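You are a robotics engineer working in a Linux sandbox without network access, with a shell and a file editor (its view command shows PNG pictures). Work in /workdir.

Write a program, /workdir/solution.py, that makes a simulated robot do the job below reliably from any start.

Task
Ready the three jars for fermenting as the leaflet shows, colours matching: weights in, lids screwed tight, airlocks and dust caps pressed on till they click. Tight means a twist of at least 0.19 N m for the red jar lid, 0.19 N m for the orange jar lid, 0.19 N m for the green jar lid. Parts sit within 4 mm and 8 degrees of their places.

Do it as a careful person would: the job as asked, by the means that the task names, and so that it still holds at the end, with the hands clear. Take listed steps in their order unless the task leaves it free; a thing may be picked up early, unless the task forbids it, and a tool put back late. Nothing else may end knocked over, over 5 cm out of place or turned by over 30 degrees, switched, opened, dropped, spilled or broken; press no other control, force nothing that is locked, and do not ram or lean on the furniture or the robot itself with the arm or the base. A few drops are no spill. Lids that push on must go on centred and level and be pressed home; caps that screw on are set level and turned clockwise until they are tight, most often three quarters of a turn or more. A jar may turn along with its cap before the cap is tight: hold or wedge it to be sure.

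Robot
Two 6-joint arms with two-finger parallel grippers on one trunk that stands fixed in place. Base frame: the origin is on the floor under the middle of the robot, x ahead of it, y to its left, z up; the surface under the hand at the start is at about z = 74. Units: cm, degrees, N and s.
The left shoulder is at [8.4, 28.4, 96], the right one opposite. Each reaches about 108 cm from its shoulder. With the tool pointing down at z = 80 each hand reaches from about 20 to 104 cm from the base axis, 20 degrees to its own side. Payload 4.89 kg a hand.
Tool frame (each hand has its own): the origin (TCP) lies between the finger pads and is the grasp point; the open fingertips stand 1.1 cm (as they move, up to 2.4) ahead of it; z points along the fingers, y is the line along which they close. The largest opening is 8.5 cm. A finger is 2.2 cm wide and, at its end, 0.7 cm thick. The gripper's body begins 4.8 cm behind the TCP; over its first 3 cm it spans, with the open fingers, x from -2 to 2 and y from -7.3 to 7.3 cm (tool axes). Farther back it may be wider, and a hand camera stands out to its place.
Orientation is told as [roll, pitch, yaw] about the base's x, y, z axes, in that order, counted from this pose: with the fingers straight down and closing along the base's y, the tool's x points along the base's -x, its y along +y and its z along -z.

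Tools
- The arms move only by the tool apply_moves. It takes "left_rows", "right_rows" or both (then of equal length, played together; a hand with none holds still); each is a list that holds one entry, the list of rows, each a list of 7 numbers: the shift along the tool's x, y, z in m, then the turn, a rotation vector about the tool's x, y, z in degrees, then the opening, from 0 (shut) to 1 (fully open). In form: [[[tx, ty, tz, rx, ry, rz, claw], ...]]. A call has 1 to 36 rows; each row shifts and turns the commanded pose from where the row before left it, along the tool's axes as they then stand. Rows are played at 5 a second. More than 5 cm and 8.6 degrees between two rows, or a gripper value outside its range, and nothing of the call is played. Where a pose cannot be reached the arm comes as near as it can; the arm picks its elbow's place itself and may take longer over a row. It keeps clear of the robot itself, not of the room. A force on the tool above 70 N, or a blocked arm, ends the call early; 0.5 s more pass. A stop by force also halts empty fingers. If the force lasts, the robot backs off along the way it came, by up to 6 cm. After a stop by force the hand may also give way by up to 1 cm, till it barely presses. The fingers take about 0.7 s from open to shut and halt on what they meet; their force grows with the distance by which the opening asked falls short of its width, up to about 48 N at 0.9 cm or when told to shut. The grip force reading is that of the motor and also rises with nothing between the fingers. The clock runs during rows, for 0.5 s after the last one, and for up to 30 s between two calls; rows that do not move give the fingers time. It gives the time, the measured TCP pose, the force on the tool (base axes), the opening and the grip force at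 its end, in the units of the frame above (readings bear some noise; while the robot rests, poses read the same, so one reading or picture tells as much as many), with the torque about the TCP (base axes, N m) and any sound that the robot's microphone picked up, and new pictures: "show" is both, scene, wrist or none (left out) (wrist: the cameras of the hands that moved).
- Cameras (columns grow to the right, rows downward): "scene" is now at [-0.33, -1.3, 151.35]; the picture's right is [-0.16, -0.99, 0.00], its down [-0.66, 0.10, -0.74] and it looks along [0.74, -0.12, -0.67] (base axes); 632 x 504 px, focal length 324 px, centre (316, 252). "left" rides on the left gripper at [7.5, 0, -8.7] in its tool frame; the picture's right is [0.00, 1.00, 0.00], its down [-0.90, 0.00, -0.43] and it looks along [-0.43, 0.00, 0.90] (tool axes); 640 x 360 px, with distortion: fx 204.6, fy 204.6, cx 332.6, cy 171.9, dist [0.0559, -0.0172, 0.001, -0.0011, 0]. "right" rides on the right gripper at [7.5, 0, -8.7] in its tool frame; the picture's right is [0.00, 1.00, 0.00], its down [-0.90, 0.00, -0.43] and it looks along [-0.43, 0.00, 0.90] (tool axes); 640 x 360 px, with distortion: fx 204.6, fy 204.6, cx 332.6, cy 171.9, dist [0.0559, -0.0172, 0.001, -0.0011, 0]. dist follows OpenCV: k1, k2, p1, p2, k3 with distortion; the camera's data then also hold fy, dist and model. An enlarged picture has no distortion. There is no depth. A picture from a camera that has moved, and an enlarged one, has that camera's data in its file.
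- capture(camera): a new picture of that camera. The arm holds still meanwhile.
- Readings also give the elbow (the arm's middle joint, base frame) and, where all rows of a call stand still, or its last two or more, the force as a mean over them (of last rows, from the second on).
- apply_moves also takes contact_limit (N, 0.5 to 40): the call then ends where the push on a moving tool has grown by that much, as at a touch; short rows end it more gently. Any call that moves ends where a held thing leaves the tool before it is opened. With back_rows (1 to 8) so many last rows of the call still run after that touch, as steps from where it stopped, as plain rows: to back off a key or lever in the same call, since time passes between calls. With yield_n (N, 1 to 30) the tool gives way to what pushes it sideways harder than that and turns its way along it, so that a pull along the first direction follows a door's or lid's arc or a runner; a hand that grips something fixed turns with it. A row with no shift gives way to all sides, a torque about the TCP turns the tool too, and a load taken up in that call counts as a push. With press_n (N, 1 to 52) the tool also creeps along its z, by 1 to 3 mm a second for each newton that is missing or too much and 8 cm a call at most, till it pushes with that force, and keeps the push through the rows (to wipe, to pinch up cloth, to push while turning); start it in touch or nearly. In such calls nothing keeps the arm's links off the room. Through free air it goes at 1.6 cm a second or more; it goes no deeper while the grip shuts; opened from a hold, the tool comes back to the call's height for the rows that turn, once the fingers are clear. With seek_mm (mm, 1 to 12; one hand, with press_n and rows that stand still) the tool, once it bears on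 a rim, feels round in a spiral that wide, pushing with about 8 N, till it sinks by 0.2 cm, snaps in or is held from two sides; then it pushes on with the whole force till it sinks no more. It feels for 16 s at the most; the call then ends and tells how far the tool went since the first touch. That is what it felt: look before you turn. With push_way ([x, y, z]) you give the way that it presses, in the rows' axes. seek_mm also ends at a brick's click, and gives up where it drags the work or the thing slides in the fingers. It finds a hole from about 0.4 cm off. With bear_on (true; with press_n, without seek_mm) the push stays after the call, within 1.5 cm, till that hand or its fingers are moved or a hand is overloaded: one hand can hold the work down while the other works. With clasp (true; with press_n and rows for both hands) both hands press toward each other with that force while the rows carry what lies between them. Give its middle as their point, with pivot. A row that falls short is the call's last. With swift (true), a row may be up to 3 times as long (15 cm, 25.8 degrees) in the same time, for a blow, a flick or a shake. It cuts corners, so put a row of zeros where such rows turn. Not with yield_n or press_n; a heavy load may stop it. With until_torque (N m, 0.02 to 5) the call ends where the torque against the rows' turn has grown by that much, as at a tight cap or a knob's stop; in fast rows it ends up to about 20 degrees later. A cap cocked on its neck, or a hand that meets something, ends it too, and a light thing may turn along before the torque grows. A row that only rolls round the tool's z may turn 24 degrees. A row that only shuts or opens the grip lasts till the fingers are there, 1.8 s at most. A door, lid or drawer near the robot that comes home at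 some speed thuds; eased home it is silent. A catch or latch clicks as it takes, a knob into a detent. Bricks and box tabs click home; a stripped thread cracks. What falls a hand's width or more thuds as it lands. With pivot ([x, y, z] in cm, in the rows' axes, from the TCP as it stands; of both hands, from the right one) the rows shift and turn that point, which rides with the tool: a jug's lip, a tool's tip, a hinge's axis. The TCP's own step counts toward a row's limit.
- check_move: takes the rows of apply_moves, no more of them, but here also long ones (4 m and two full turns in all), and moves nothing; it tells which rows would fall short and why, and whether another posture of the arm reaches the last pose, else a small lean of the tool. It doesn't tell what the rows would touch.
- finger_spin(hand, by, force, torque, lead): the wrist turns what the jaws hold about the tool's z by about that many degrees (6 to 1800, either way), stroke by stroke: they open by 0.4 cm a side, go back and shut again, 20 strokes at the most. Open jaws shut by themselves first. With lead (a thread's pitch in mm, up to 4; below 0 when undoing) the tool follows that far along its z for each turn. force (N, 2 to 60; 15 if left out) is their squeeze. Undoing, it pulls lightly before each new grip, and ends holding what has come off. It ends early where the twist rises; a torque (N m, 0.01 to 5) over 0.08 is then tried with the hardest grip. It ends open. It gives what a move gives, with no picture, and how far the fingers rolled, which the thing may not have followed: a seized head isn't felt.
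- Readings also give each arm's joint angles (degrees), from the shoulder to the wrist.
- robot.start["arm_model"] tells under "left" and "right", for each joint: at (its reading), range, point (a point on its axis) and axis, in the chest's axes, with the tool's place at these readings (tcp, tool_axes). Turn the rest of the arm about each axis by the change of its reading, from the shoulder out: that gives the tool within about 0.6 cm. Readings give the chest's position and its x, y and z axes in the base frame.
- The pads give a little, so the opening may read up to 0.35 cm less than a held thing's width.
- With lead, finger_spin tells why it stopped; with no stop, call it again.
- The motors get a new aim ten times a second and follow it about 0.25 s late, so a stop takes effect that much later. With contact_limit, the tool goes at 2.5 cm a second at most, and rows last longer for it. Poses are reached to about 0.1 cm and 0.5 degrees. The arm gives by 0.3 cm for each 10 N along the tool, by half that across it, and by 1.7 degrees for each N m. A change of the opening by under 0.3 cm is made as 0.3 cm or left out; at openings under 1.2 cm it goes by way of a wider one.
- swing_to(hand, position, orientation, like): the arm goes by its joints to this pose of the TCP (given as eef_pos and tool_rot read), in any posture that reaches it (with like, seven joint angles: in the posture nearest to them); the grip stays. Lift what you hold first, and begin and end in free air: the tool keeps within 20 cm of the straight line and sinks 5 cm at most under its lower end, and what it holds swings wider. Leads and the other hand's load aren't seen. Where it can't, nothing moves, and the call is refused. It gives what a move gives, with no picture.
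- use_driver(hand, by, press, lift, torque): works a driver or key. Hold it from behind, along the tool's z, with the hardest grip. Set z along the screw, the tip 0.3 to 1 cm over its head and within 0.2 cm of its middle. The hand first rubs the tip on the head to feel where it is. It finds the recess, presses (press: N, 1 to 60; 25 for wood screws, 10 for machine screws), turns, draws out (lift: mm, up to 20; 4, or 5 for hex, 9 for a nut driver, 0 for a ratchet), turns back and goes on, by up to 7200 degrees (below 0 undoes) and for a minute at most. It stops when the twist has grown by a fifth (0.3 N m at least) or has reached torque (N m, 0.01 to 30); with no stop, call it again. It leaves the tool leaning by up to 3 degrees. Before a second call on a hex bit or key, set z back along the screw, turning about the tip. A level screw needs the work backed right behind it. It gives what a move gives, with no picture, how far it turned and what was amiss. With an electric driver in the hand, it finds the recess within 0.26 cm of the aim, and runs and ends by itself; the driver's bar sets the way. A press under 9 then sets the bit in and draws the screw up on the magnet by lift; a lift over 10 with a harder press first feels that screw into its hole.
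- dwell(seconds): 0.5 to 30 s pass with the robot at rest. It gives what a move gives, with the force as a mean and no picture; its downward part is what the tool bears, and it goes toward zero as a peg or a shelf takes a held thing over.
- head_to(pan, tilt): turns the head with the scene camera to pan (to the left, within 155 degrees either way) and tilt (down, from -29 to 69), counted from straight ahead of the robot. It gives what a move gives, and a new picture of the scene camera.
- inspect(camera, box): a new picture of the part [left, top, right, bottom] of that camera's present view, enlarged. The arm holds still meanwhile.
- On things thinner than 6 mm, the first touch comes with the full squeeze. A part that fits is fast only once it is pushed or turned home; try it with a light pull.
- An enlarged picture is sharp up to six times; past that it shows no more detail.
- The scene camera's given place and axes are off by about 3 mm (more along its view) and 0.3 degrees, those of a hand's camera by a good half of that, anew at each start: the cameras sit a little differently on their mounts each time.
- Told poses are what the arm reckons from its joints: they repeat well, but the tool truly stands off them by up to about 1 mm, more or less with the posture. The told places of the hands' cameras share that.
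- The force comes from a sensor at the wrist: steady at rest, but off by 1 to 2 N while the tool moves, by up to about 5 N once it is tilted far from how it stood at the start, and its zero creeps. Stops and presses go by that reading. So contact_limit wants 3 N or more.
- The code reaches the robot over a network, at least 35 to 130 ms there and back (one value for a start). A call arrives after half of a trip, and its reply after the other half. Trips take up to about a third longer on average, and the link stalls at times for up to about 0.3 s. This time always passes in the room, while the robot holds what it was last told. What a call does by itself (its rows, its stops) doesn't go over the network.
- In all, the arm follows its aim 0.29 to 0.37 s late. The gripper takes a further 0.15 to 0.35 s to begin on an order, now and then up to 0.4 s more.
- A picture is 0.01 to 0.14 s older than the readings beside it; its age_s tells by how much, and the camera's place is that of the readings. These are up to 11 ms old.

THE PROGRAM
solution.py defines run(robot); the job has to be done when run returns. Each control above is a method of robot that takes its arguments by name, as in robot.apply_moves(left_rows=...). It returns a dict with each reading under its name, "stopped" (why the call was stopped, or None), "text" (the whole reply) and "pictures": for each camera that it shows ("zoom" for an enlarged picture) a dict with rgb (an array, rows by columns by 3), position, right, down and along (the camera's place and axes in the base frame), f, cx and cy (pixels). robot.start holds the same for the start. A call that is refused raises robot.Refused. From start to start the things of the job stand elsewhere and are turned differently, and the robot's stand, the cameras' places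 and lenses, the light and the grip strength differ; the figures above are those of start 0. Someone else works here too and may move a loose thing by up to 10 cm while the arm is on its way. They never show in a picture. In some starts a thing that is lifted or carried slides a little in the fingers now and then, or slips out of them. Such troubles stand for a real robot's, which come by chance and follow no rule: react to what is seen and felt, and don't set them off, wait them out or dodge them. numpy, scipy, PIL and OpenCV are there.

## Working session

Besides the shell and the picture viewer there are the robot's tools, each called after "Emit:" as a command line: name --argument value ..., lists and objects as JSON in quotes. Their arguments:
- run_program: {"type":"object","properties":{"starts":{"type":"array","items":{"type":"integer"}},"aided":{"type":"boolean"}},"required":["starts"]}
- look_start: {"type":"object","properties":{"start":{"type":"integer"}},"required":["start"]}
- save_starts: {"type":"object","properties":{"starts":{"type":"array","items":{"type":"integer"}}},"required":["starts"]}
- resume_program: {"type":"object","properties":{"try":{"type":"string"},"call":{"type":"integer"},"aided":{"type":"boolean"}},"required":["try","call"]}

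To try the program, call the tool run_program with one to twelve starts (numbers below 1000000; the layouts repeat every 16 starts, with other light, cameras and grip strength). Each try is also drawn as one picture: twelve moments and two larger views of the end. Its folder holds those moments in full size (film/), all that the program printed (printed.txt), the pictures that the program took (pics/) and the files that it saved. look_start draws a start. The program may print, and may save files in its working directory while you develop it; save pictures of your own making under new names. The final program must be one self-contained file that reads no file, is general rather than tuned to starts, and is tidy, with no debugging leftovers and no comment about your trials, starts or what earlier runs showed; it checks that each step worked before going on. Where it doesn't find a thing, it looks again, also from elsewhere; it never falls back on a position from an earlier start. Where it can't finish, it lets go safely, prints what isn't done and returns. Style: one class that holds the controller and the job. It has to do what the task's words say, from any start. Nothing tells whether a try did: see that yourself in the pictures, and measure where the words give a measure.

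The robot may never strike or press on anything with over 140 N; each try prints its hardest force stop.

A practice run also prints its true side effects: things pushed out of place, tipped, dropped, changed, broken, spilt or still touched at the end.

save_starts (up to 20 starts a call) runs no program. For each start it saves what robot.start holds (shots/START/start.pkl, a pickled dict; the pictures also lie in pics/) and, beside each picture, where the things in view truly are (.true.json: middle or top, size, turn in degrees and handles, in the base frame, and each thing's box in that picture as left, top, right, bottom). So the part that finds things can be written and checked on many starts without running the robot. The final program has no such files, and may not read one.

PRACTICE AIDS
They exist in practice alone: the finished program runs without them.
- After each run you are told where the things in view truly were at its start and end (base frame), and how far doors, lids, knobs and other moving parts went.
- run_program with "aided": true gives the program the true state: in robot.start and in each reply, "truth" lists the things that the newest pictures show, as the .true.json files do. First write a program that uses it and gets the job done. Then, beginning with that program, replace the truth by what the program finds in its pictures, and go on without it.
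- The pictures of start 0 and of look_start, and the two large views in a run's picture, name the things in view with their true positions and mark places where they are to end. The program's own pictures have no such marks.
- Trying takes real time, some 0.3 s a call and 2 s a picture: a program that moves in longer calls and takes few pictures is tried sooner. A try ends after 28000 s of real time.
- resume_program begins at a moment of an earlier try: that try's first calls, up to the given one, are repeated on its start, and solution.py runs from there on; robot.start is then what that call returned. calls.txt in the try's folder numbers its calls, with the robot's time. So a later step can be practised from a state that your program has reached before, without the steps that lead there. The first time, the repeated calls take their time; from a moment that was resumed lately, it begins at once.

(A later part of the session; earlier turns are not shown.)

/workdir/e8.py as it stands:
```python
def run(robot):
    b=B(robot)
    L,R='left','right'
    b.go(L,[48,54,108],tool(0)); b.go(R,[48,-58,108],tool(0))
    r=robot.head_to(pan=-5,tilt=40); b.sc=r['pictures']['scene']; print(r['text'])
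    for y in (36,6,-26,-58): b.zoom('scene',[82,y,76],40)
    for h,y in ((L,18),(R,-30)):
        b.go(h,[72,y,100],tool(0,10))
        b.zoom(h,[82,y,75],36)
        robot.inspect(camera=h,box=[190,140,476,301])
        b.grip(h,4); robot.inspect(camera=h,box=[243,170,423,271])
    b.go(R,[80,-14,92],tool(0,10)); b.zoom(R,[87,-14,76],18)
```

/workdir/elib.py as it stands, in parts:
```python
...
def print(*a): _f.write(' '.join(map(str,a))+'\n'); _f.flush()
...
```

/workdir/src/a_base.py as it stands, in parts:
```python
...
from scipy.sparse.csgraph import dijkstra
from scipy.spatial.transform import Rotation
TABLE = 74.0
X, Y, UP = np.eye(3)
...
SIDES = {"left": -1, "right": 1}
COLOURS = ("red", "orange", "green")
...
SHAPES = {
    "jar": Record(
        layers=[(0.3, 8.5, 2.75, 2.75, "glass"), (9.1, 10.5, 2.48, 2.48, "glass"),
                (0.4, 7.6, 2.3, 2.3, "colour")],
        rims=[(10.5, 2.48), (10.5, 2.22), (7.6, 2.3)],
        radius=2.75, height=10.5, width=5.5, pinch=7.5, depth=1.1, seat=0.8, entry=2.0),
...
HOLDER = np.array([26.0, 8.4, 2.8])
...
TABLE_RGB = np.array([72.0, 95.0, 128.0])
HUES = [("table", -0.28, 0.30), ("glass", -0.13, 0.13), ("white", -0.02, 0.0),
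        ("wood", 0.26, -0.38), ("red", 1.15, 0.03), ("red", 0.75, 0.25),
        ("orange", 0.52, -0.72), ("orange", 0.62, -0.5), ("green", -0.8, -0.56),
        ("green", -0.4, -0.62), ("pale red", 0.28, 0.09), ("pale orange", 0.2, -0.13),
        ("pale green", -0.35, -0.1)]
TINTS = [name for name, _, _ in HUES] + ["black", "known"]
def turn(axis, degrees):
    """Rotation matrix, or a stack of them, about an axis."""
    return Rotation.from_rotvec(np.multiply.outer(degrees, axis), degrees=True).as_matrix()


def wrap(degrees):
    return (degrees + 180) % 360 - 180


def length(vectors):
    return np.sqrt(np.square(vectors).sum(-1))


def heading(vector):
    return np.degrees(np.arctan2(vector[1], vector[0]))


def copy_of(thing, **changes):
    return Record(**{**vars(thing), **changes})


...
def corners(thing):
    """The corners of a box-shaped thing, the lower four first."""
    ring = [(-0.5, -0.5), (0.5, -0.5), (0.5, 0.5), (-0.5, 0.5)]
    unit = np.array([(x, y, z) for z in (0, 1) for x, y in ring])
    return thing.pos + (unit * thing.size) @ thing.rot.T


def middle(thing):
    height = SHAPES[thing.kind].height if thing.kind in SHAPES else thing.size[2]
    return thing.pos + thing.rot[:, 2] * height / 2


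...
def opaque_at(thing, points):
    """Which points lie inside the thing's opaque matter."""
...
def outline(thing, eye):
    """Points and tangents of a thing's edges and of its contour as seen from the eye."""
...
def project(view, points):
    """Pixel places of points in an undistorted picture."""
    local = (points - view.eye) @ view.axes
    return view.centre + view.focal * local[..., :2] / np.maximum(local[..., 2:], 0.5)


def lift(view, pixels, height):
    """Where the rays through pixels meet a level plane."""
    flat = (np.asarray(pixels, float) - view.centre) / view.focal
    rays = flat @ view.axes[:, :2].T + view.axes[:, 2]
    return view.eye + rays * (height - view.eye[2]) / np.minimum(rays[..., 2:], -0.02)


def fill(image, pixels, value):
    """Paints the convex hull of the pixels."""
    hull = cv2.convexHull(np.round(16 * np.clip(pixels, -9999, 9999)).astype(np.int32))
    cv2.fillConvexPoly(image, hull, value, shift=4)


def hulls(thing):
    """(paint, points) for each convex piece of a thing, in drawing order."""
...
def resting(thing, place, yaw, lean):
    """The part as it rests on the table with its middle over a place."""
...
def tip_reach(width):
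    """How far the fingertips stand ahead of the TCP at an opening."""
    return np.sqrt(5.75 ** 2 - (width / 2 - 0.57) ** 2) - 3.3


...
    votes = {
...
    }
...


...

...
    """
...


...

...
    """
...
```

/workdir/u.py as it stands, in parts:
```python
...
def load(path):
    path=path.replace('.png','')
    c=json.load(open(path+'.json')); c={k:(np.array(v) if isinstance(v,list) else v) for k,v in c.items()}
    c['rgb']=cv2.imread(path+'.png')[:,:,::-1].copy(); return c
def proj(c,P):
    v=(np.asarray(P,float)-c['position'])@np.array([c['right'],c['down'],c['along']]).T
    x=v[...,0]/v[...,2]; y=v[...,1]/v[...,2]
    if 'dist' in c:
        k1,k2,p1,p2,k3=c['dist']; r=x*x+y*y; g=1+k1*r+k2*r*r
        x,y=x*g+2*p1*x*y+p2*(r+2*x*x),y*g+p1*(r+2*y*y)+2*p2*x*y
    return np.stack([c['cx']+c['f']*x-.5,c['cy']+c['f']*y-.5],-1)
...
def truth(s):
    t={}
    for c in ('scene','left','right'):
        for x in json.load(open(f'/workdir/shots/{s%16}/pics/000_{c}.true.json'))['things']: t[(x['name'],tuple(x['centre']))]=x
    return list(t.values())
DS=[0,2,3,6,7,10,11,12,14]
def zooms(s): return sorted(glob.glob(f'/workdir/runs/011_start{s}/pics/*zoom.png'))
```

View /workdir/v/m2.png

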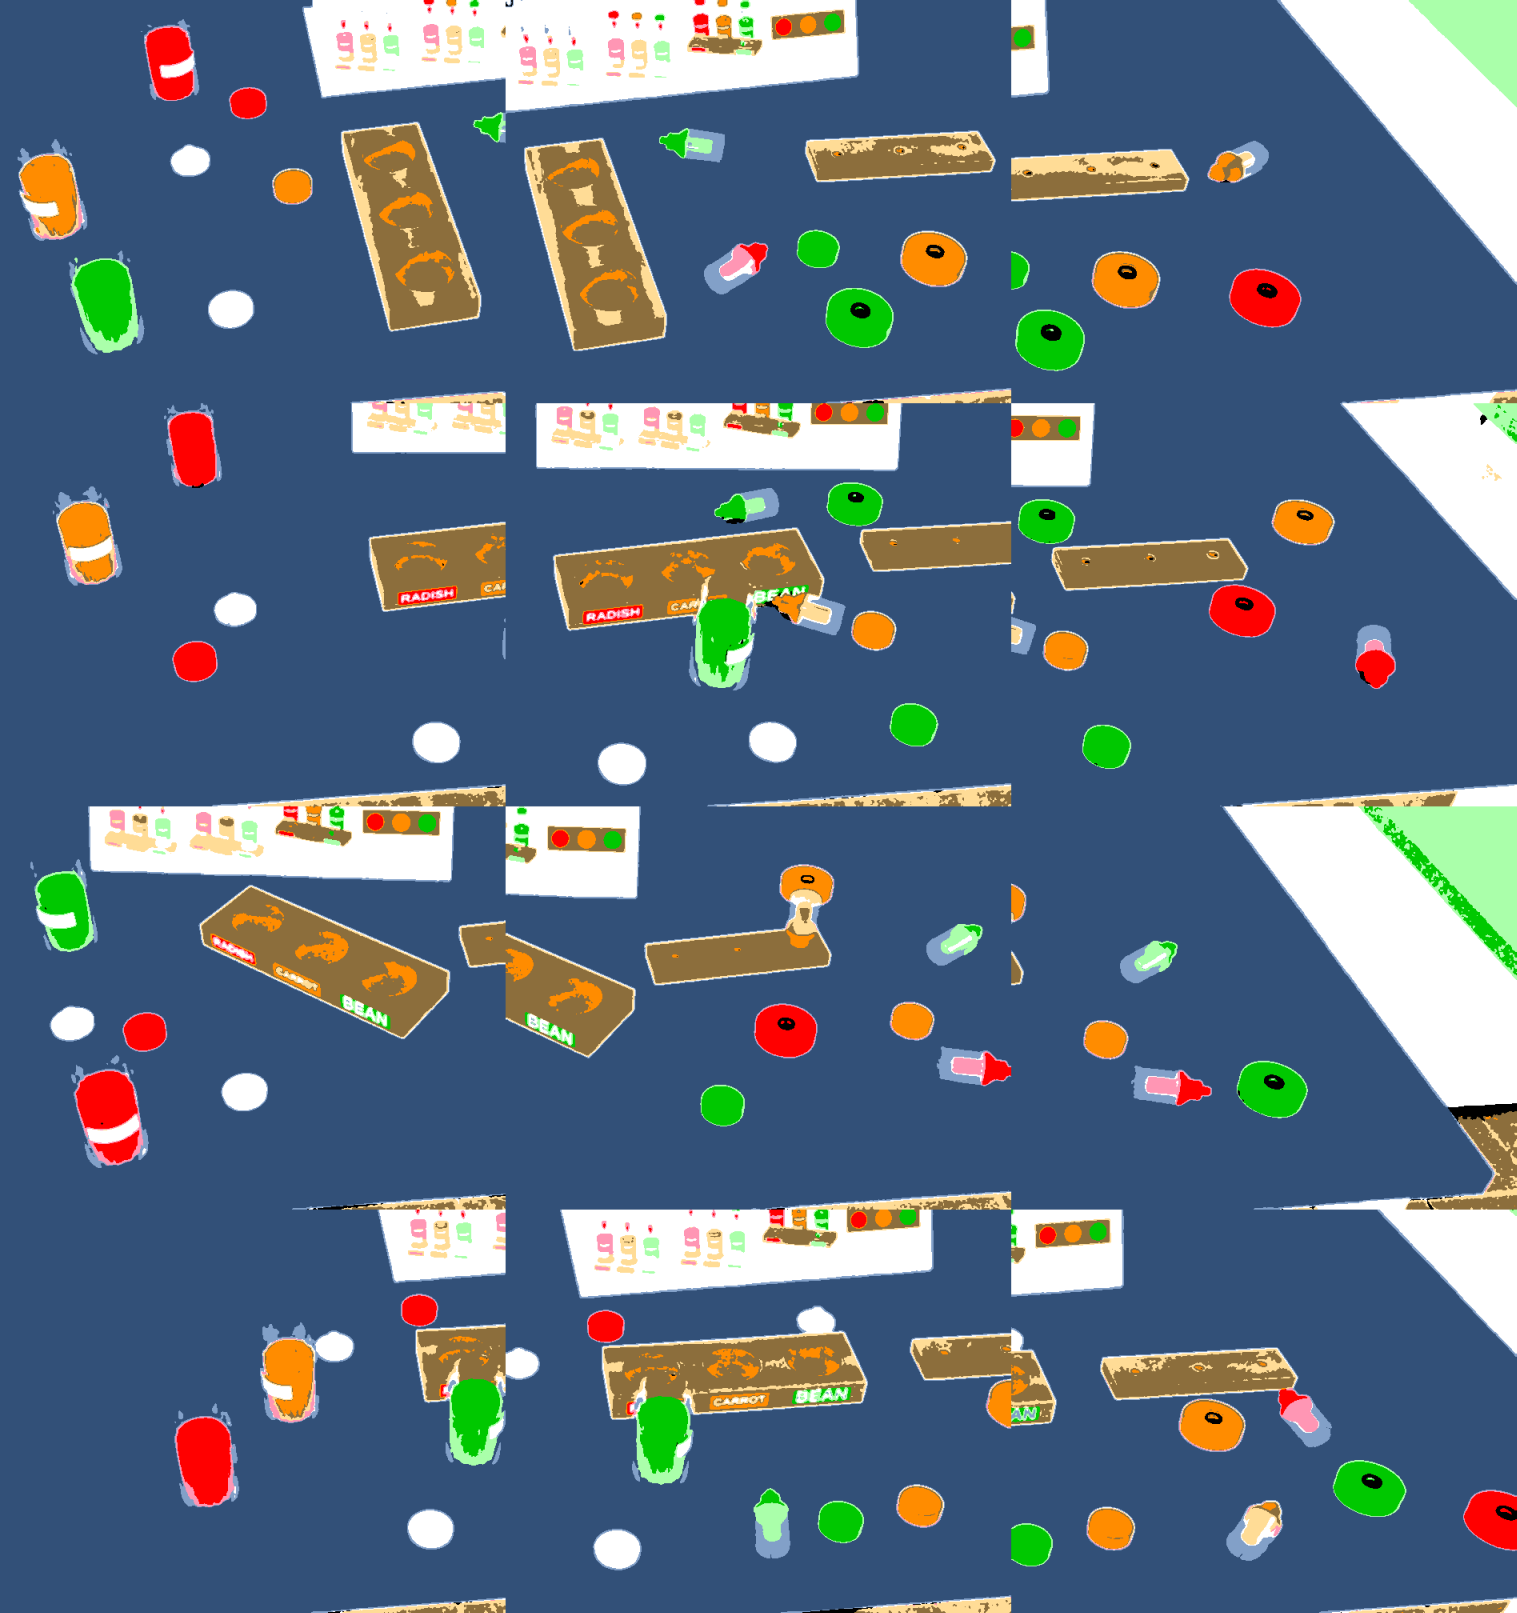

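```bash
cd /workdir && cat >> src/a_base.py <<'E'


def gains(colour):
    """How much each tint of a pixel speaks for each paint of a thing of this colour."""
    pale = "pale orange" if colour == "wood" else "pale " + colour
    kin = "orange" if colour == "wood" else pale
    votes = {
        "around": (0, {colour: -1.2}),
        "glass": (0, {"glass": 0.5, "white": 0.5, pale: 0.5, colour: -0.5}),
        "pale": (0, {"table": -1, "glass": 0.3, "white": 0.5, pale: 1, colour: -0.5}),
        "black": (0.5, {"known": 0, "black": 1, colour: -1}),
        "colour": (-0.5, {"table": -1, "white": 0, "black": 0, "known": 0, kin: 0.5, pale: 0.5,
                          colour: 1}),
    }
    return {paint: np.float32([table.get(tint, other) for tint in TINTS])
            for paint, (other, table) in votes.items()}


def match_paints(view, tints, thing, roam):
    """Slides a thing's painted silhouette over the tints by up to roam pixels.

    Gives the best gain, the gain of a perfect match (both in cm2) and the thing moved there.
    """
    pieces = [(paint, project(view, points)) for paint, points in hulls(thing)]
    scale = view.focal / max((middle(thing) - view.eye) @ view.axes[:, 2], 3)
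    cell = 0.15 if thing.kind in SHAPES else 0.3
    step, border, spare = scale * cell, round(0.6 / cell), int(roam / (scale * cell)) + 2
    pixels = np.concatenate([piece for _, piece in pieces])
    origin = pixels.min(0) - step * border
    size = np.minimum(np.ptp(pixels, axis=0) / step, 300).astype(int) + 2 * border + 1
    votes = gains(thing.colour)
    stencil = np.zeros(size[::-1], np.uint8)
    for paint, piece in pieces:
        fill(stencil, (piece - origin) / step, list(votes).index(paint) + 1)
    disc = cv2.getStructuringElement(cv2.MORPH_ELLIPSE, (2 * border + 1,) * 2)
    stencil[(cv2.dilate(stencil, disc) > 0) & (stencil == 0)] = 1
    window = cv2.warpAffine(tints, np.column_stack([step * np.eye(2), origin - step * spare]),
                            (size + 2 * spare).tolist(), borderValue=TINTS.index("known"),
                            flags=cv2.INTER_NEAREST | cv2.WARP_INVERSE_MAP)
    total = sum(cv2.matchTemplate(vote[window], np.float32(stencil == number), cv2.TM_CCORR)
                for number, vote in enumerate(votes.values(), 1) if (stencil == number).any())
    _, gain, _, best = cv2.minMaxLoc(total)
    centre = middle(thing)
    found = lift(view, project(view, centre) + step * (np.array(best) - spare), centre[2])
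    return gain * cell ** 2, (stencil > 2).sum() * cell ** 2, copy_of(thing, pos=thing.pos + found - centre)


def match_edges(view, points, tangents, motions, done):
    """Finds the blend of small motions that lays a model's edges on those of the picture.

    Each motion has the size that is to be expected of it, and done tells how much of it has been
    made before. Gives the blend and the share of the points that then lie on an edge.
    """
    pixels = project(view, points)
    along = project(view, points + 0.01 * tangents) - pixels
    normals = along[:, ::-1] * (1, -1) / (length(along)[:, None] + 1e-9)
    slopes = 100 * np.stack([((project(view, points + 0.01 * motion) - pixels) * normals).sum(-1)
                             for motion in motions], -1)
    sharp = max(0.8, 0.03 * view.focal / np.mean((points - view.eye) @ view.axes[:, 2]))
    reach = int(np.clip(3 * length(slopes).max(), 10, 120))
    offsets = np.arange(-2 * reach, 2 * reach + 1) / 2
    probes = np.float32(pixels[:, None] + offsets[:, None] * normals[:, None])
    profile = cv2.remap(view.shades, probes, None, cv2.INTER_CUBIC, borderMode=cv2.BORDER_REPLICATE)
    contrast = length(np.gradient(gaussian_filter1d(profile, 1.5, axis=1), 0.5, axis=1))
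    edges = (contrast == maximum_filter1d(contrast, 7, axis=1)) * contrast ** 2 / (contrast ** 2 + 9)
    blend = np.zeros(len(motions))
    if not done.any():
        trials = np.random.default_rng(0).normal(size=(6000, len(motions)))
        trials *= np.linspace(0, 1.6, len(trials))[:, None]
        columns = np.clip(np.rint(2 * (trials @ slopes.T + reach)).astype(int), 0, 4 * reach)
        nearness = gaussian_filter1d(edges, 3 * sharp, axis=1) * 7.5 * sharp
        merit = nearness[np.arange(len(points)), columns].mean(1) - 0.01 * length(trials) ** 2
        blend = trials[merit.argmax()]
    for spread in sharp * np.array([2, 2, 1.5, 1.5, 1, 1, 1, 1]):
        pull = edges * np.exp(-0.5 * ((offsets - (slopes @ blend)[:, None]) / spread) ** 2)
        share = pull / (pull.sum(1, keepdims=True) + 0.2) * 40 / (len(points) * sharp ** 2)
        blend = np.linalg.solve(slopes.T * share.sum(1) @ slopes + np.eye(len(motions)),
                                slopes.T @ (share @ offsets) - done)
    close = np.abs(offsets - (slopes @ blend)[:, None]) < 1.5 * sharp
    return blend, (edges * close).max(1).mean()
E
sed -i 's/^from scipy.sparse.csgraph/from scipy.ndimage import gaussian_filter1d, maximum_filter1d\nfrom scipy.sparse.csgraph/' src/a_base.py
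cat > src/b_see.py <<'E'


class JarSetter:
    """Sees the table, plans for both arms, moves them and does the job."""

    def __init__(self, robot):
        self.robot = robot
        self.state = dict(robot.start)
        self.scene = None
        self.balance = {}
        self.camera_error = {camera: np.zeros(3) for camera in SIDES}
        self.table = None
        self.fixtures = []
        self.holder = Record(kind="holder", colour="wood", size=HOLDER, pos=None, rot=None)
        self.parts = [Record(kind=kind, colour="white" if kind == "weight" else colour,
                             pos=None, rot=None, stack=None)
                      for kind in ("jar", "lid", "cap", "airlock", "weight") for colour in COLOURS]
        self.load = None

    # ---------------------------------------------------------------- pictures

    def view_of(self, picture, camera):
        """A picture with its camera's geometry."""
        view = Record(camera=camera, rgb=picture["rgb"], focal=picture["f"],
                      eye=np.array(picture["position"], float),
                      axes=np.transpose([picture[axis] for axis in ("right", "down", "along")]),
                      centre=np.array([picture["cx"], picture["cy"]]) - 0.5)
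        if camera in SIDES:
            view.eye += self.frame(camera)[1] @ self.camera_error[camera]
        return view

    def develop(self, view):
        """Adds each pixel's tint, and the shades in which edges are looked for."""
        smooth = cv2.GaussianBlur(np.float32(view.rgb), (0, 0), 1.0) + 4
        red, green, blue = np.moveaxis(smooth, -1, 0)
        bare = (blue > 1.3 * red) & (blue > 1.1 * green) & (green > 45)
        if bare.mean() > 0.05:
            self.balance[view.camera] = np.float32(TABLE_RGB / np.median(smooth[bare], 0))
        smooth *= self.balance.get(view.camera, 1)
        warm, cold = np.log(red / green), np.log(blue / green)
        view.tints = np.uint8(np.argmin([np.hypot(warm - a, cold - b) for _, a, b in HUES], 0))
        view.tints[smooth.max(-1) < 27] = TINTS.index("black")
        view.shades = np.dstack([(red + green + blue) / 3, red - green, blue - green])
        return view

    @staticmethod
    def tinted(tints, *names):
        return np.isin(TINTS, names)[tints]

    def enlarge(self, camera, low, high):
        """An enlarged picture that covers the pixels from low to high."""
        size = np.array(self.robot.start["pictures"][camera]["rgb"].shape[1::-1])
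        half = size / 2 * np.clip(((high - low) / size).max(), 1 / 6, 1)
        centre = np.clip((low + high) / 2, half, size - half)
        box = np.concatenate([centre - half, centre + half]).round().astype(int).tolist()
        return self.view_of(self.robot.inspect(camera=camera, box=box)["pictures"]["zoom"], camera)

    def panorama(self):
        """One sharp picture of the table, pieced together from enlarged scene pictures."""
        spots = self.table_spots(0)
        pixels = project(self.scene, np.concatenate([spots, spots + 5 * UP]))
        low, high = pixels.min(0), pixels.max(0)
        size = (4 * (high - low)).astype(int)
        whole = copy_of(self.scene, focal=4 * self.scene.focal, centre=4 * (self.scene.centre - low),
                        rgb=np.zeros((size[1], size[0], 3), np.uint8))
        cuts = np.linspace(low[0], high[0], 4)
        marks = corners(self.table)[4:]
        for left, right in zip(cuts, cuts[1:]):
            tile = self.enlarge("scene", np.array([left - 2, low[1]]), np.array([right + 2, high[1]]))
            warp = cv2.getPerspectiveTransform(np.float32(project(tile, marks)),
                                               np.float32(project(whole, marks)))
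            cv2.warpPerspective(tile.rgb, warp, size.tolist(), whole.rgb, cv2.INTER_LINEAR,
                                cv2.BORDER_TRANSPARENT)
        return self.develop(whole)

    # ---------------------------------------------------------------- finding things

    def things(self, *but):
        """Everything whose place on the table is known."""
        return [thing for thing in (*self.fixtures, self.holder, *self.parts)
                if thing.pos is not None and not any(thing is other for other in but)]

    @staticmethod
    def box_round(kind, points, low, high):
        """The smallest upright box round points, seen from above."""
        centre, size, yaw = cv2.minAreaRect(np.float32(points[:, :2]))
        return Record(kind=kind, pos=np.array([*centre, low]), rot=turn(UP, yaw),
                      size=np.array([*size, high - low]))

    @staticmethod
    def blobs(mask):
        """The outlines of a mask's patches, the largest first."""
        found, _ = cv2.findContours(np.uint8(mask), cv2.RETR_EXTERNAL, cv2.CHAIN_APPROX_NONE)
        return [blob[:, 0] for blob in sorted(found, key=cv2.contourArea, reverse=True)]

    def on_table(self, points, margin):
        local = (points - self.table.pos) @ self.table.rot
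        return (np.abs(local[..., :2]) < self.table.size[:2] / 2 - margin).all(-1)

    def table_spots(self, margin):
        """A grid of places on the table that a hand may get at."""
        spots = np.array([(x, y, TABLE) for x in np.arange(35, 120, 2.5) for y in np.arange(-100, 100, 2.5)])
        return spots[self.on_table(spots, margin) & (self.stretch(spots) < 110)]

    @staticmethod
    def stretch(points):
        """How far points are from the nearer arm's base, seen from above."""
        return np.hypot(points[..., 0] - ARM_BASE[0], np.abs(points[..., 1]) - ARM_BASE[1])

    def find_table(self, view):
        """Finds the table top, and the leaflet that stands on it."""
        bare = cv2.morphologyEx(np.uint8(self.tinted(view.tints, "table")), cv2.MORPH_OPEN, np.ones((3, 3)))
        ahead = project(view, np.array([80, 0, TABLE])).tolist()
        top = max(self.blobs(bare), key=lambda blob: cv2.pointPolygonTest(cv2.convexHull(blob), ahead, True))
        self.table = self.box_round("table", lift(view, top, TABLE), TABLE - 3, TABLE)
        rows, columns = np.indices(bare.shape)
        inside = self.on_table(lift(view, np.dstack([columns, rows]), TABLE), 3)
        paper = np.uint8(self.tinted(view.tints, "white") & inside)
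        paper = cv2.morphologyEx(paper, cv2.MORPH_OPEN, np.ones((2, 2)))
        for blob in self.blobs(paper)[:1]:
            sheet = np.zeros_like(paper)
            fill(sheet, blob, 1)
            sheet = cv2.morphologyEx(sheet & (1 - bare), cv2.MORPH_OPEN, np.ones((15, 15)))
            for patch in self.blobs(sheet)[:1]:
                ring = lift(view, cv2.approxPolyDP(cv2.convexHull(patch), 2.5, True)[:, 0], TABLE)
                sides = [(a, b) for a, b in zip(ring, np.roll(ring, -1, 0)) if length(b - a) > 20]
                for a, b in sorted(sides, key=lambda side: length(side[0] + side[1]))[:1]:
                    back = np.cross(UP, b - a) / length(b - a)
                    back *= 16 * np.sign(back @ (ring.mean(0) - a))
                    ends = np.array([a, b, a + back, b + back])
                    self.fixtures.append(self.box_round("leaflet", ends, TABLE, TABLE + 28))

    def unexplained(self, view, *but):
        """A picture's tints, with whatever is already accounted for blanked."""
        known = np.ones_like(view.tints)
        spots = self.table_spots(0)
        fill(known, project(view, spots[(spots - view.eye) @ view.axes[:, 2] > 3]), 0)
        for thing in self.things(*but):
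            for paint, points in hulls(thing):
                if paint != "glass" and ((points - view.eye) @ view.axes[:, 2]).min() > 1:
                    fill(known, project(view, points), 1)
        return np.where(known, np.uint8(TINTS.index("known")), view.tints)

    def postures(self, thing, place):
        """The ways in which a thing may be found at a place."""
        if thing.kind not in SHAPES:
            return [copy_of(thing, pos=np.append(place[:2], TABLE), rot=turn(UP, yaw))
                    for yaw in range(0, 180, 3)]
        upright = resting(thing, place, 0, 0)
        if thing.kind != "airlock":
            return [upright]
        in_rack = copy_of(upright, pos=upright.pos + 0.7 * UP)
        return [in_rack] + [resting(thing, place, yaw, 90) for yaw in range(0, 360, 15)]

    def search(self, view, thing):
        """Looks for a thing all over a picture and notes where it is."""
        tints = self.unexplained(view, thing)
        mask = cv2.erode(np.uint8(gains(thing.colour)["colour"][tints] > 0), np.ones((5, 5)))
        height = middle(self.postures(thing, UP)[-1])[2]
        matches = []
        for blob in self.blobs(mask)[:6]:
            place = lift(view, (blob.min(0) + blob.max(0)) / 2, height)
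            span = np.ptp(blob, axis=0).max()
            if span * length(place - view.eye) > 0.8 * view.focal:
                tries = [match_paints(view, tints, posture, span / 2 + 6)
                         for posture in self.postures(thing, place)]
                tries.sort(key=lambda match: -match[0])
                matches += [match_paints(view, tints, found, 6) for _, _, found in tries[:3]]
        matches = [match for match in matches if match[0] > 0.4 * match[1]]
        if matches:
            gain, full, found = max(matches, key=lambda match: match[0])
            thing.pos, thing.rot = found.pos, found.rot
            thing.score = gain / full
        return bool(matches)

    def in_sight(self, view, thing, points):
        """Which of a thing's points the camera has a free view of."""
        pixels = project(view, points)
        free = ((pixels > 3) & (pixels < np.array(view.tints.shape[::-1]) - 4)).all(-1)
        rays = view.eye - points
        steps = np.minimum(np.geomspace(0.1, 20, 50) / length(rays)[:, None], 0.9)
        samples = points[:, None] + steps[..., None] * rays[:, None]
        for other in (thing, *self.things(thing)):
            if length(middle(other) - points.mean(0)) < 28:
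                free &= ~opaque_at(other, samples).any(1)
        if view.camera in SIDES:
            pos, rot = self.frame(view.camera)
            width = self.state[view.camera + "_width"]
            x, y, z = np.moveaxis((samples - pos) @ rot, -1, 0)
            back, out = tip_reach(width) - z, np.abs(y) - width / 2
            finger = (np.abs(x) < 1.3) & (back > -0.1) & (out > -0.1) & (out < np.maximum(1.5, back - 1))
            free &= ~finger.any(1)
        return free

    def fit(self, view, thing, shifts, turns=(), pivot=None):
        """Refines a thing's pose by its edges, within the expected shifts and turns.

        Gives the refined thing and the share of its edges that the picture bears out.
        """
        fitted, pivot = copy_of(thing), middle(thing) if pivot is None else pivot
        shifts, turns = np.array(shifts), np.radians(np.reshape(turns, (-1, 3)))
        done, support = np.zeros(len(shifts) + len(turns)), 0
        known, thing.pos = thing.pos, None
        for _ in range(3):
            points, tangents = outline(fitted, view.eye)
            seen = self.in_sight(view, fitted, points)
            if seen.sum() < 15:
                support = 0
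                break
            motions = [*shifts, *(np.cross(axis, points[seen] - pivot) for axis in turns)]
            blend, support = match_edges(view, points[seen], tangents[seen], motions, done)
            done += blend
            shift, spin = blend[:len(shifts)] @ shifts, turn(np.degrees(blend[len(shifts):] @ turns), 1)
            fitted.pos, fitted.rot = pivot + shift + spin @ (fitted.pos - pivot), spin @ fitted.rot
            pivot = pivot + shift
        thing.pos = known
        return fitted, support
E
cat >> src/a_base.py <<'E'
ARM_BASE = np.array([6.0, 42.0, 96.02])
E
cat > t3.py <<'E'
import sys,time,glob,pickle
exec(open('src/a_base.py').read()+open('src/b_see.py').read())
from u import load,zooms,DS,truth
np.set_printoptions(precision=2,suppress=True)
NAME={'jar':lambda c:{'red':'radish','orange':'carrot','green':'bean'}[c]+' jar','lid':lambda c:c+' jar lid','cap':lambda c:c+' dust cap','airlock':lambda c:c+' airlock','weight':lambda c:'pickling weight','holder':lambda c:'jar holder'}
out=[]
for s in map(int,sys.argv[1:]):
    rb=Record(start=pickle.load(open(f'shots/{s}/start.pkl','rb')))
    J=JarSetter(rb); t0=time.time()
    J.scene=J.develop(J.view_of(load(sorted(glob.glob(f'runs/011_start{s}/pics/*scene.png'))[-1]),'scene'))
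    J.find_table(J.scene)
    tiles=[J.view_of(load(f),'scene') for f in zooms(s)[:4]]
    big=copy_of(J.scene,focal=J.scene.focal*4,centre=J.scene.centre*4,rgb=cv2.warpAffine(J.scene.rgb,np.float32([[4,0,0],[0,4,0]]),(2528,2016),flags=cv2.INTER_CUBIC))
    m=corners(J.table)[4:]
    for t in tiles: cv2.warpPerspective(t.rgb,cv2.getPerspectiveTransform(np.float32(project(t,m)),np.float32(project(big,m))),(2528,2016),big.rgb,1,cv2.BORDER_TRANSPARENT)
    J.enlarge=lambda *a:big
    v=J.panorama()
    rack=Record(kind='rack',colour='wood',size=np.array([19,5,1.55]),pos=None,rot=None); J.fixtures.append(rack)
    T=truth(s); line_=[]
    for th in [J.holder,rack]+J.parts:
        if not J.search(v,th): line_.append(f'{th.colour[0]}{th.kind[0]}:MISS')
    for th in [J.holder]+J.parts:
        if th.pos is None: continue
        f,q=J.fit(v,th,[.25*X,.25*Y],[UP*(2 if th.kind=='holder' else 8)] if th.kind in('holder','airlock') else [])
        c=[t for t in T if t['name']==NAME[th.kind](th.colour)]
        if not c: continue
        t=min(c,key=lambda t:length(t['centre']-middle(f)))
        e0=length((middle(th)-middle(f))[:2]); e=(middle(f)-t['centre'])
        ey=wrap(heading(f.rot[:,0 if th.kind=='holder' else 2])-t['yaw']) if th.kind in('holder','airlock') else 0
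        line_.append(f'{th.colour[0]}{th.kind[0]}:{th.score:.2f}/{q:.2f} {e0:.1f} {e[0]:+.1f}{e[1]:+.1f}'+(f' y{ey:.0f}' if ey else ''))
        th.pos,th.rot=f.pos,f.rot
    print(s,f'{time.time()-t0:.1f}s',J.table.size,[(f.kind,f.pos[:2],f.size[:2]) for f in J.fixtures],'\n  ',' | '.join(line_))
    im=v.rgb[:,:,::-1].copy()
    for th in J.things()+[J.table]:
        for _,P in hulls(th): cv2.polylines(im,[cv2.convexHull(project(v,P).round().astype(np.int32))],True,(0,255,255),1)
    out.append(cv2.resize(im,(1500,int(1500*im.shape[0]/im.shape[1]))))
cv2.imwrite('v/m2.png',np.vstack(out[:3]))
E
python t3.py 11 3 7 0 2 6 10 12 14
```

```text
11 1.5s [130.06  73.47   3.  ] [('leaflet', array([114.71,   3.1 ]), array([40.51, 16.  ])), ('rack', array([ 92.27, -25.76]), array([19.,  5.]))] 
   oa:MISS | wh:0.75/0.94 0.3 +0.4-0.3 y-180 | rj:0.79/0.50 0.1 +0.3-0.1 | oj:0.67/0.54 0.1 +0.3-0.1 | gj:0.84/0.45 0.1 +0.4-0.1 | rl:0.90/0.91 0.1 +0.3-0.3 | ol:0.54/0.85 0.1 +0.5-0.4 | gl:0.88/0.89 0.1 +0.2-0.4 | rc:0.91/0.95 0.0 +0.2-0.1 | oc:0.78/0.96 0.0 +0.3-0.4 | gc:0.88/0.93 0.1 +0.2-0.3 | ra:1.11/0.76 0.1 +0.3-0.4 y0 | ga:0.79/0.66 0.1 +0.5-0.5 y-1 | ww:0.84/0.79 0.2 +0.4-0.2 | ww:0.78/0.85 0.1 +0.5-0.0 | ww:0.77/0.84 0.1 +0.4-0.0
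3 2.0s [ 74.5  131.09   3.  ] [('leaflet', array([116.24, -27.97]), array([40.04, 16.  ])), ('rack', array([ 91.04, -49.43]), array([19.,  5.]))] 
   wh:0.72/0.85 0.3 +0.9+0.1 y-180 | rj:0.66/0.49 0.2 +1.2+0.4 | oj:0.68/0.47 0.2 +1.0+0.6 | gj:0.72/0.53 0.4 +0.8-0.1 | rl:0.90/0.88 0.1 +0.9-0.3 | ol:0.78/0.89 0.2 +1.1-0.5 | gl:0.90/0.89 0.1 +1.1-0.2 | rc:0.93/0.94 0.0 +0.6+0.3 | oc:0.80/0.95 0.1 +0.8-0.2 | gc:0.89/0.93 0.0 +0.6-0.2 | ra:1.15/0.75 0.1 +0.9-0.5 y1 | oa:0.94/0.74 0.1 +0.8-0.1 y-1 | ga:1.16/0.73 0.1 +1.2-0.0 y1 | ww:0.79/0.79 0.1 +0.7-0.0 | ww:0.75/0.81 0.1 +0.7-0.1 | ww:0.76/0.87 0.1 +0.8+0.3
7 2.1s [128.24  71.99   3.  ] [('leaflet', array([111.86, -16.61]), array([16.  , 31.79])), ('rack', array([ 89.74, -34.01]), array([19.,  5.]))] 
   wh:0.82/0.96 0.2 -0.1-0.1 y0 | rj:0.93/0.59 0.3 -0.2-0.4 | oj:0.73/0.64 0.1 -0.0-0.3 | gj:0.68/0.53 0.1 -0.1-0.2 | rl:0.86/0.91 0.0 -0.1+0.3 | ol:0.74/0.89 0.1 -0.2+0.1 | gl:0.83/0.91 0.0 -0.4+0.2 | rc:0.90/0.97 0.0 -0.1+0.1 | oc:0.77/0.95 0.1 -0.0-0.1 | gc:0.86/0.93 0.1 -0.1-0.2 | ra:1.20/0.75 0.1 -0.2+0.0 y-1 | oa:0.98/0.31 0.3 +22.2+50.9 y-1 | ga:0.82/0.75 0.0 -0.0+0.1 y-1 | ww:0.79/0.72 0.1 +0.1-0.0 | ww:0.79/0.70 0.1 +0.1-0.1 | ww:0.77/0.73 0.1 +0.0-0.1
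0 2.0s [ 71.94 127.85   3.  ] [('leaflet', array([111.41, -21.48]), array([16.  , 40.13])), ('rack', array([ 89.23, -42.61]), array([19.,  5.]))] 
   wh:0.75/0.80 0.1 -0.7+0.8 y1 | rj:0.73/0.52 0.6 -1.3+0.7 | oj:0.68/0.55 0.1 -0.9+0.5 | gj:0.82/0.46 0.2 -0.6+0.5 | rl:0.87/0.89 0.0 -0.4+1.3 | ol:0.71/0.89 0.1 -0.5+1.1 | gl:0.87/0.88 0.1 -0.4+0.9 | rc:0.90/0.94 0.0 -1.1+0.8 | oc:0.72/0.97 0.1 -0.9+0.7 | gc:0.81/0.93 0.1 -0.6+1.0 | ra:0.84/0.75 0.1 -0.5+0.8 y-0 | oa:0.74/0.66 0.1 -0.7+1.4 y-0 | ga:1.09/0.80 0.2 -0.8+1.0 y2 | ww:0.69/0.79 0.1 -0.6+0.5 | ww:0.69/0.80 0.1 -0.5+0.6 | ww:0.66/0.80 0.1 -0.8+0.7
2 1.7s [ 72.49 129.5    3.  ] [('leaflet', array([110.46,   0.35]), array([16. , 39.6])), ('rack', array([ 90.16, -39.03]), array([19.,  5.]))] 
   wh:0.72/0.92 0.1 +0.0+0.2 y-180 | rj:0.86/0.53 0.1 -0.2+0.1 | oj:0.70/0.51 0.1 -0.1+0.2 | gj:0.85/0.51 0.2 -0.2+0.1 | rl:0.88/0.90 0.0 +0.1+0.0 | ol:0.74/0.93 0.1 +0.1+0.1 | gl:0.85/0.90 0.2 +0.1+0.1 | rc:0.91/0.95 0.0 -0.0+0.1 | oc:0.78/0.96 0.2 -0.0+0.0 | gc:0.87/0.97 0.1 -0.1+0.2 | ra:1.06/0.79 0.0 +0.0+0.2 y0 | oa:0.85/0.76 0.0 +0.2+0.1 y0 | ga:0.64/0.76 0.1 +0.3+0.1 y-1 | ww:0.79/0.75 0.0 +0.0+0.1 | ww:0.79/0.77 0.1 -0.0+0.1 | ww:0.77/0.77 0.1 -0.0+0.3
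6 2.4s [ 73.18 129.24   3.  ] [('leaflet', array([112.67,  -6.92]), array([16.  , 29.58])), ('rack', array([ 90.91, -34.85]), array([19.,  5.]))] 
   rc:MISS | wh:0.71/0.90 0.2 +0.8-0.7 y-179 | rj:0.93/0.48 0.1 +0.6-0.7 | oj:0.97/0.53 0.2 +0.7-0.6 | gj:0.95/0.43 0.2 +0.7-0.6 | rl:0.89/0.90 0.0 +0.8-0.6 | ol:0.77/0.89 0.2 +0.9-0.7 | gl:0.87/0.89 0.0 +1.0-0.8 | oc:0.73/0.94 0.1 +0.7-0.5 | gc:0.89/0.93 0.0 +0.7-0.6 | ra:1.09/0.76 0.2 +1.0-0.7 y-0 | oa:0.93/0.53 0.7 +31.4+64.2 y-63 | ga:1.15/0.73 0.2 +1.1-0.7 y-1 | ww:0.73/0.81 0.1 +0.8-0.7 | ww:0.76/0.80 0.1 +0.8-0.6 | ww:0.77/0.84 0.1 +0.8-0.6
10 1.9s [ 73.18 129.79   3.  ] [('leaflet', array([114.43,  -0.4 ]), array([40.29, 16.  ])), ('rack', array([ 90.74, -34.78]), array([19.,  5.]))] 
   wh:0.68/0.88 0.2 +0.5-0.3 y-179 | rj:0.98/0.56 0.2 +0.2-0.2 | oj:0.88/0.57 0.1 +0.3-0.2 | gj:0.85/0.51 0.1 +0.4-0.1 | rl:0.90/0.92 0.1 +0.6-0.7 | ol:0.81/0.91 0.0 +0.6-0.3 | gl:0.90/0.89 0.1 +0.6-0.7 | rc:0.94/0.95 0.0 +0.3-0.4 | oc:0.81/0.96 0.0 +0.4-0.5 | gc:0.77/0.90 0.0 +0.7-0.4 | ra:1.02/0.74 0.1 +0.7-0.5 y1 | oa:0.58/0.75 0.1 +0.6-0.6 y-0 | ga:1.06/0.79 0.2 +0.5-0.4 y-0 | ww:0.80/0.78 0.0 +0.5-0.3 | ww:0.76/0.78 0.1 +0.4-0.3 | ww:0.68/0.81 0.0 +0.5-0.1
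12 1.7s [130.52  73.7    3.  ] [('leaflet', array([115.23,  -5.48]), array([39.99, 16.  ])), ('rack', array([ 90.32, -44.57]), array([19.,  5.]))] 
   ww:MISS | wh:0.66/0.89 0.0 +0.4-0.5 y180 | rj:1.00/0.52 0.3 +0.4-0.5 | oj:0.73/0.56 0.2 +0.4-0.4 | gj:0.80/0.50 0.2 +0.4-0.4 | rl:0.86/0.90 0.1 +0.2-0.5 | ol:0.72/0.91 0.1 +0.3-0.5 | gl:0.87/0.88 0.1 +0.2-0.4 | rc:0.88/0.97 0.0 +0.4-0.6 | oc:0.67/0.95 0.1 +0.3-0.6 | gc:0.83/0.94 0.1 +0.3-0.4 | ra:0.90/0.74 0.2 +0.3-0.4 y-1 | oa:0.78/0.75 0.2 +0.3-0.7 y-1 | ga:1.09/0.73 0.1 +0.2-0.5 y-1 | ww:0.76/0.76 0.0 +0.5-0.4 | ww:0.64/0.75 0.1 +0.7-0.4
14 1.8s [130.08  73.84   3.  ] [('leaflet', array([114.88, -31.12]), array([16.  , 41.18])), ('rack', array([ 90.19, -54.5 ]), array([19.,  5.]))] 
   wh:0.65/0.92 0.1 +0.1-0.2 y180 | rj:0.93/0.52 0.2 -0.0-0.2 | oj:0.71/0.50 0.0 +0.1-0.2 | gj:0.61/0.47 0.8 +0.1-0.2 | rl:0.86/0.85 0.2 +0.1-0.3 | ol:0.74/0.90 0.1 +0.1-0.3 | gl:0.89/0.90 0.1 +0.1-0.3 | rc:0.89/0.95 0.0 +0.1-0.2 | oc:0.74/0.95 0.0 -0.0-0.3 | gc:0.85/0.92 0.1 +0.0-0.3 | ra:0.96/0.75 0.3 +0.1-0.3 y-0 | oa:0.63/0.73 0.1 +0.1-0.4 y-1 | ga:0.80/0.73 0.1 +0.1-0.3 y-0 | ww:0.76/0.80 0.0 +0.0-0.3 | ww:0.71/0.83 0.1 +0.3-0.3 | ww:0.68/0.80 0.1 +0.2-0.1
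```

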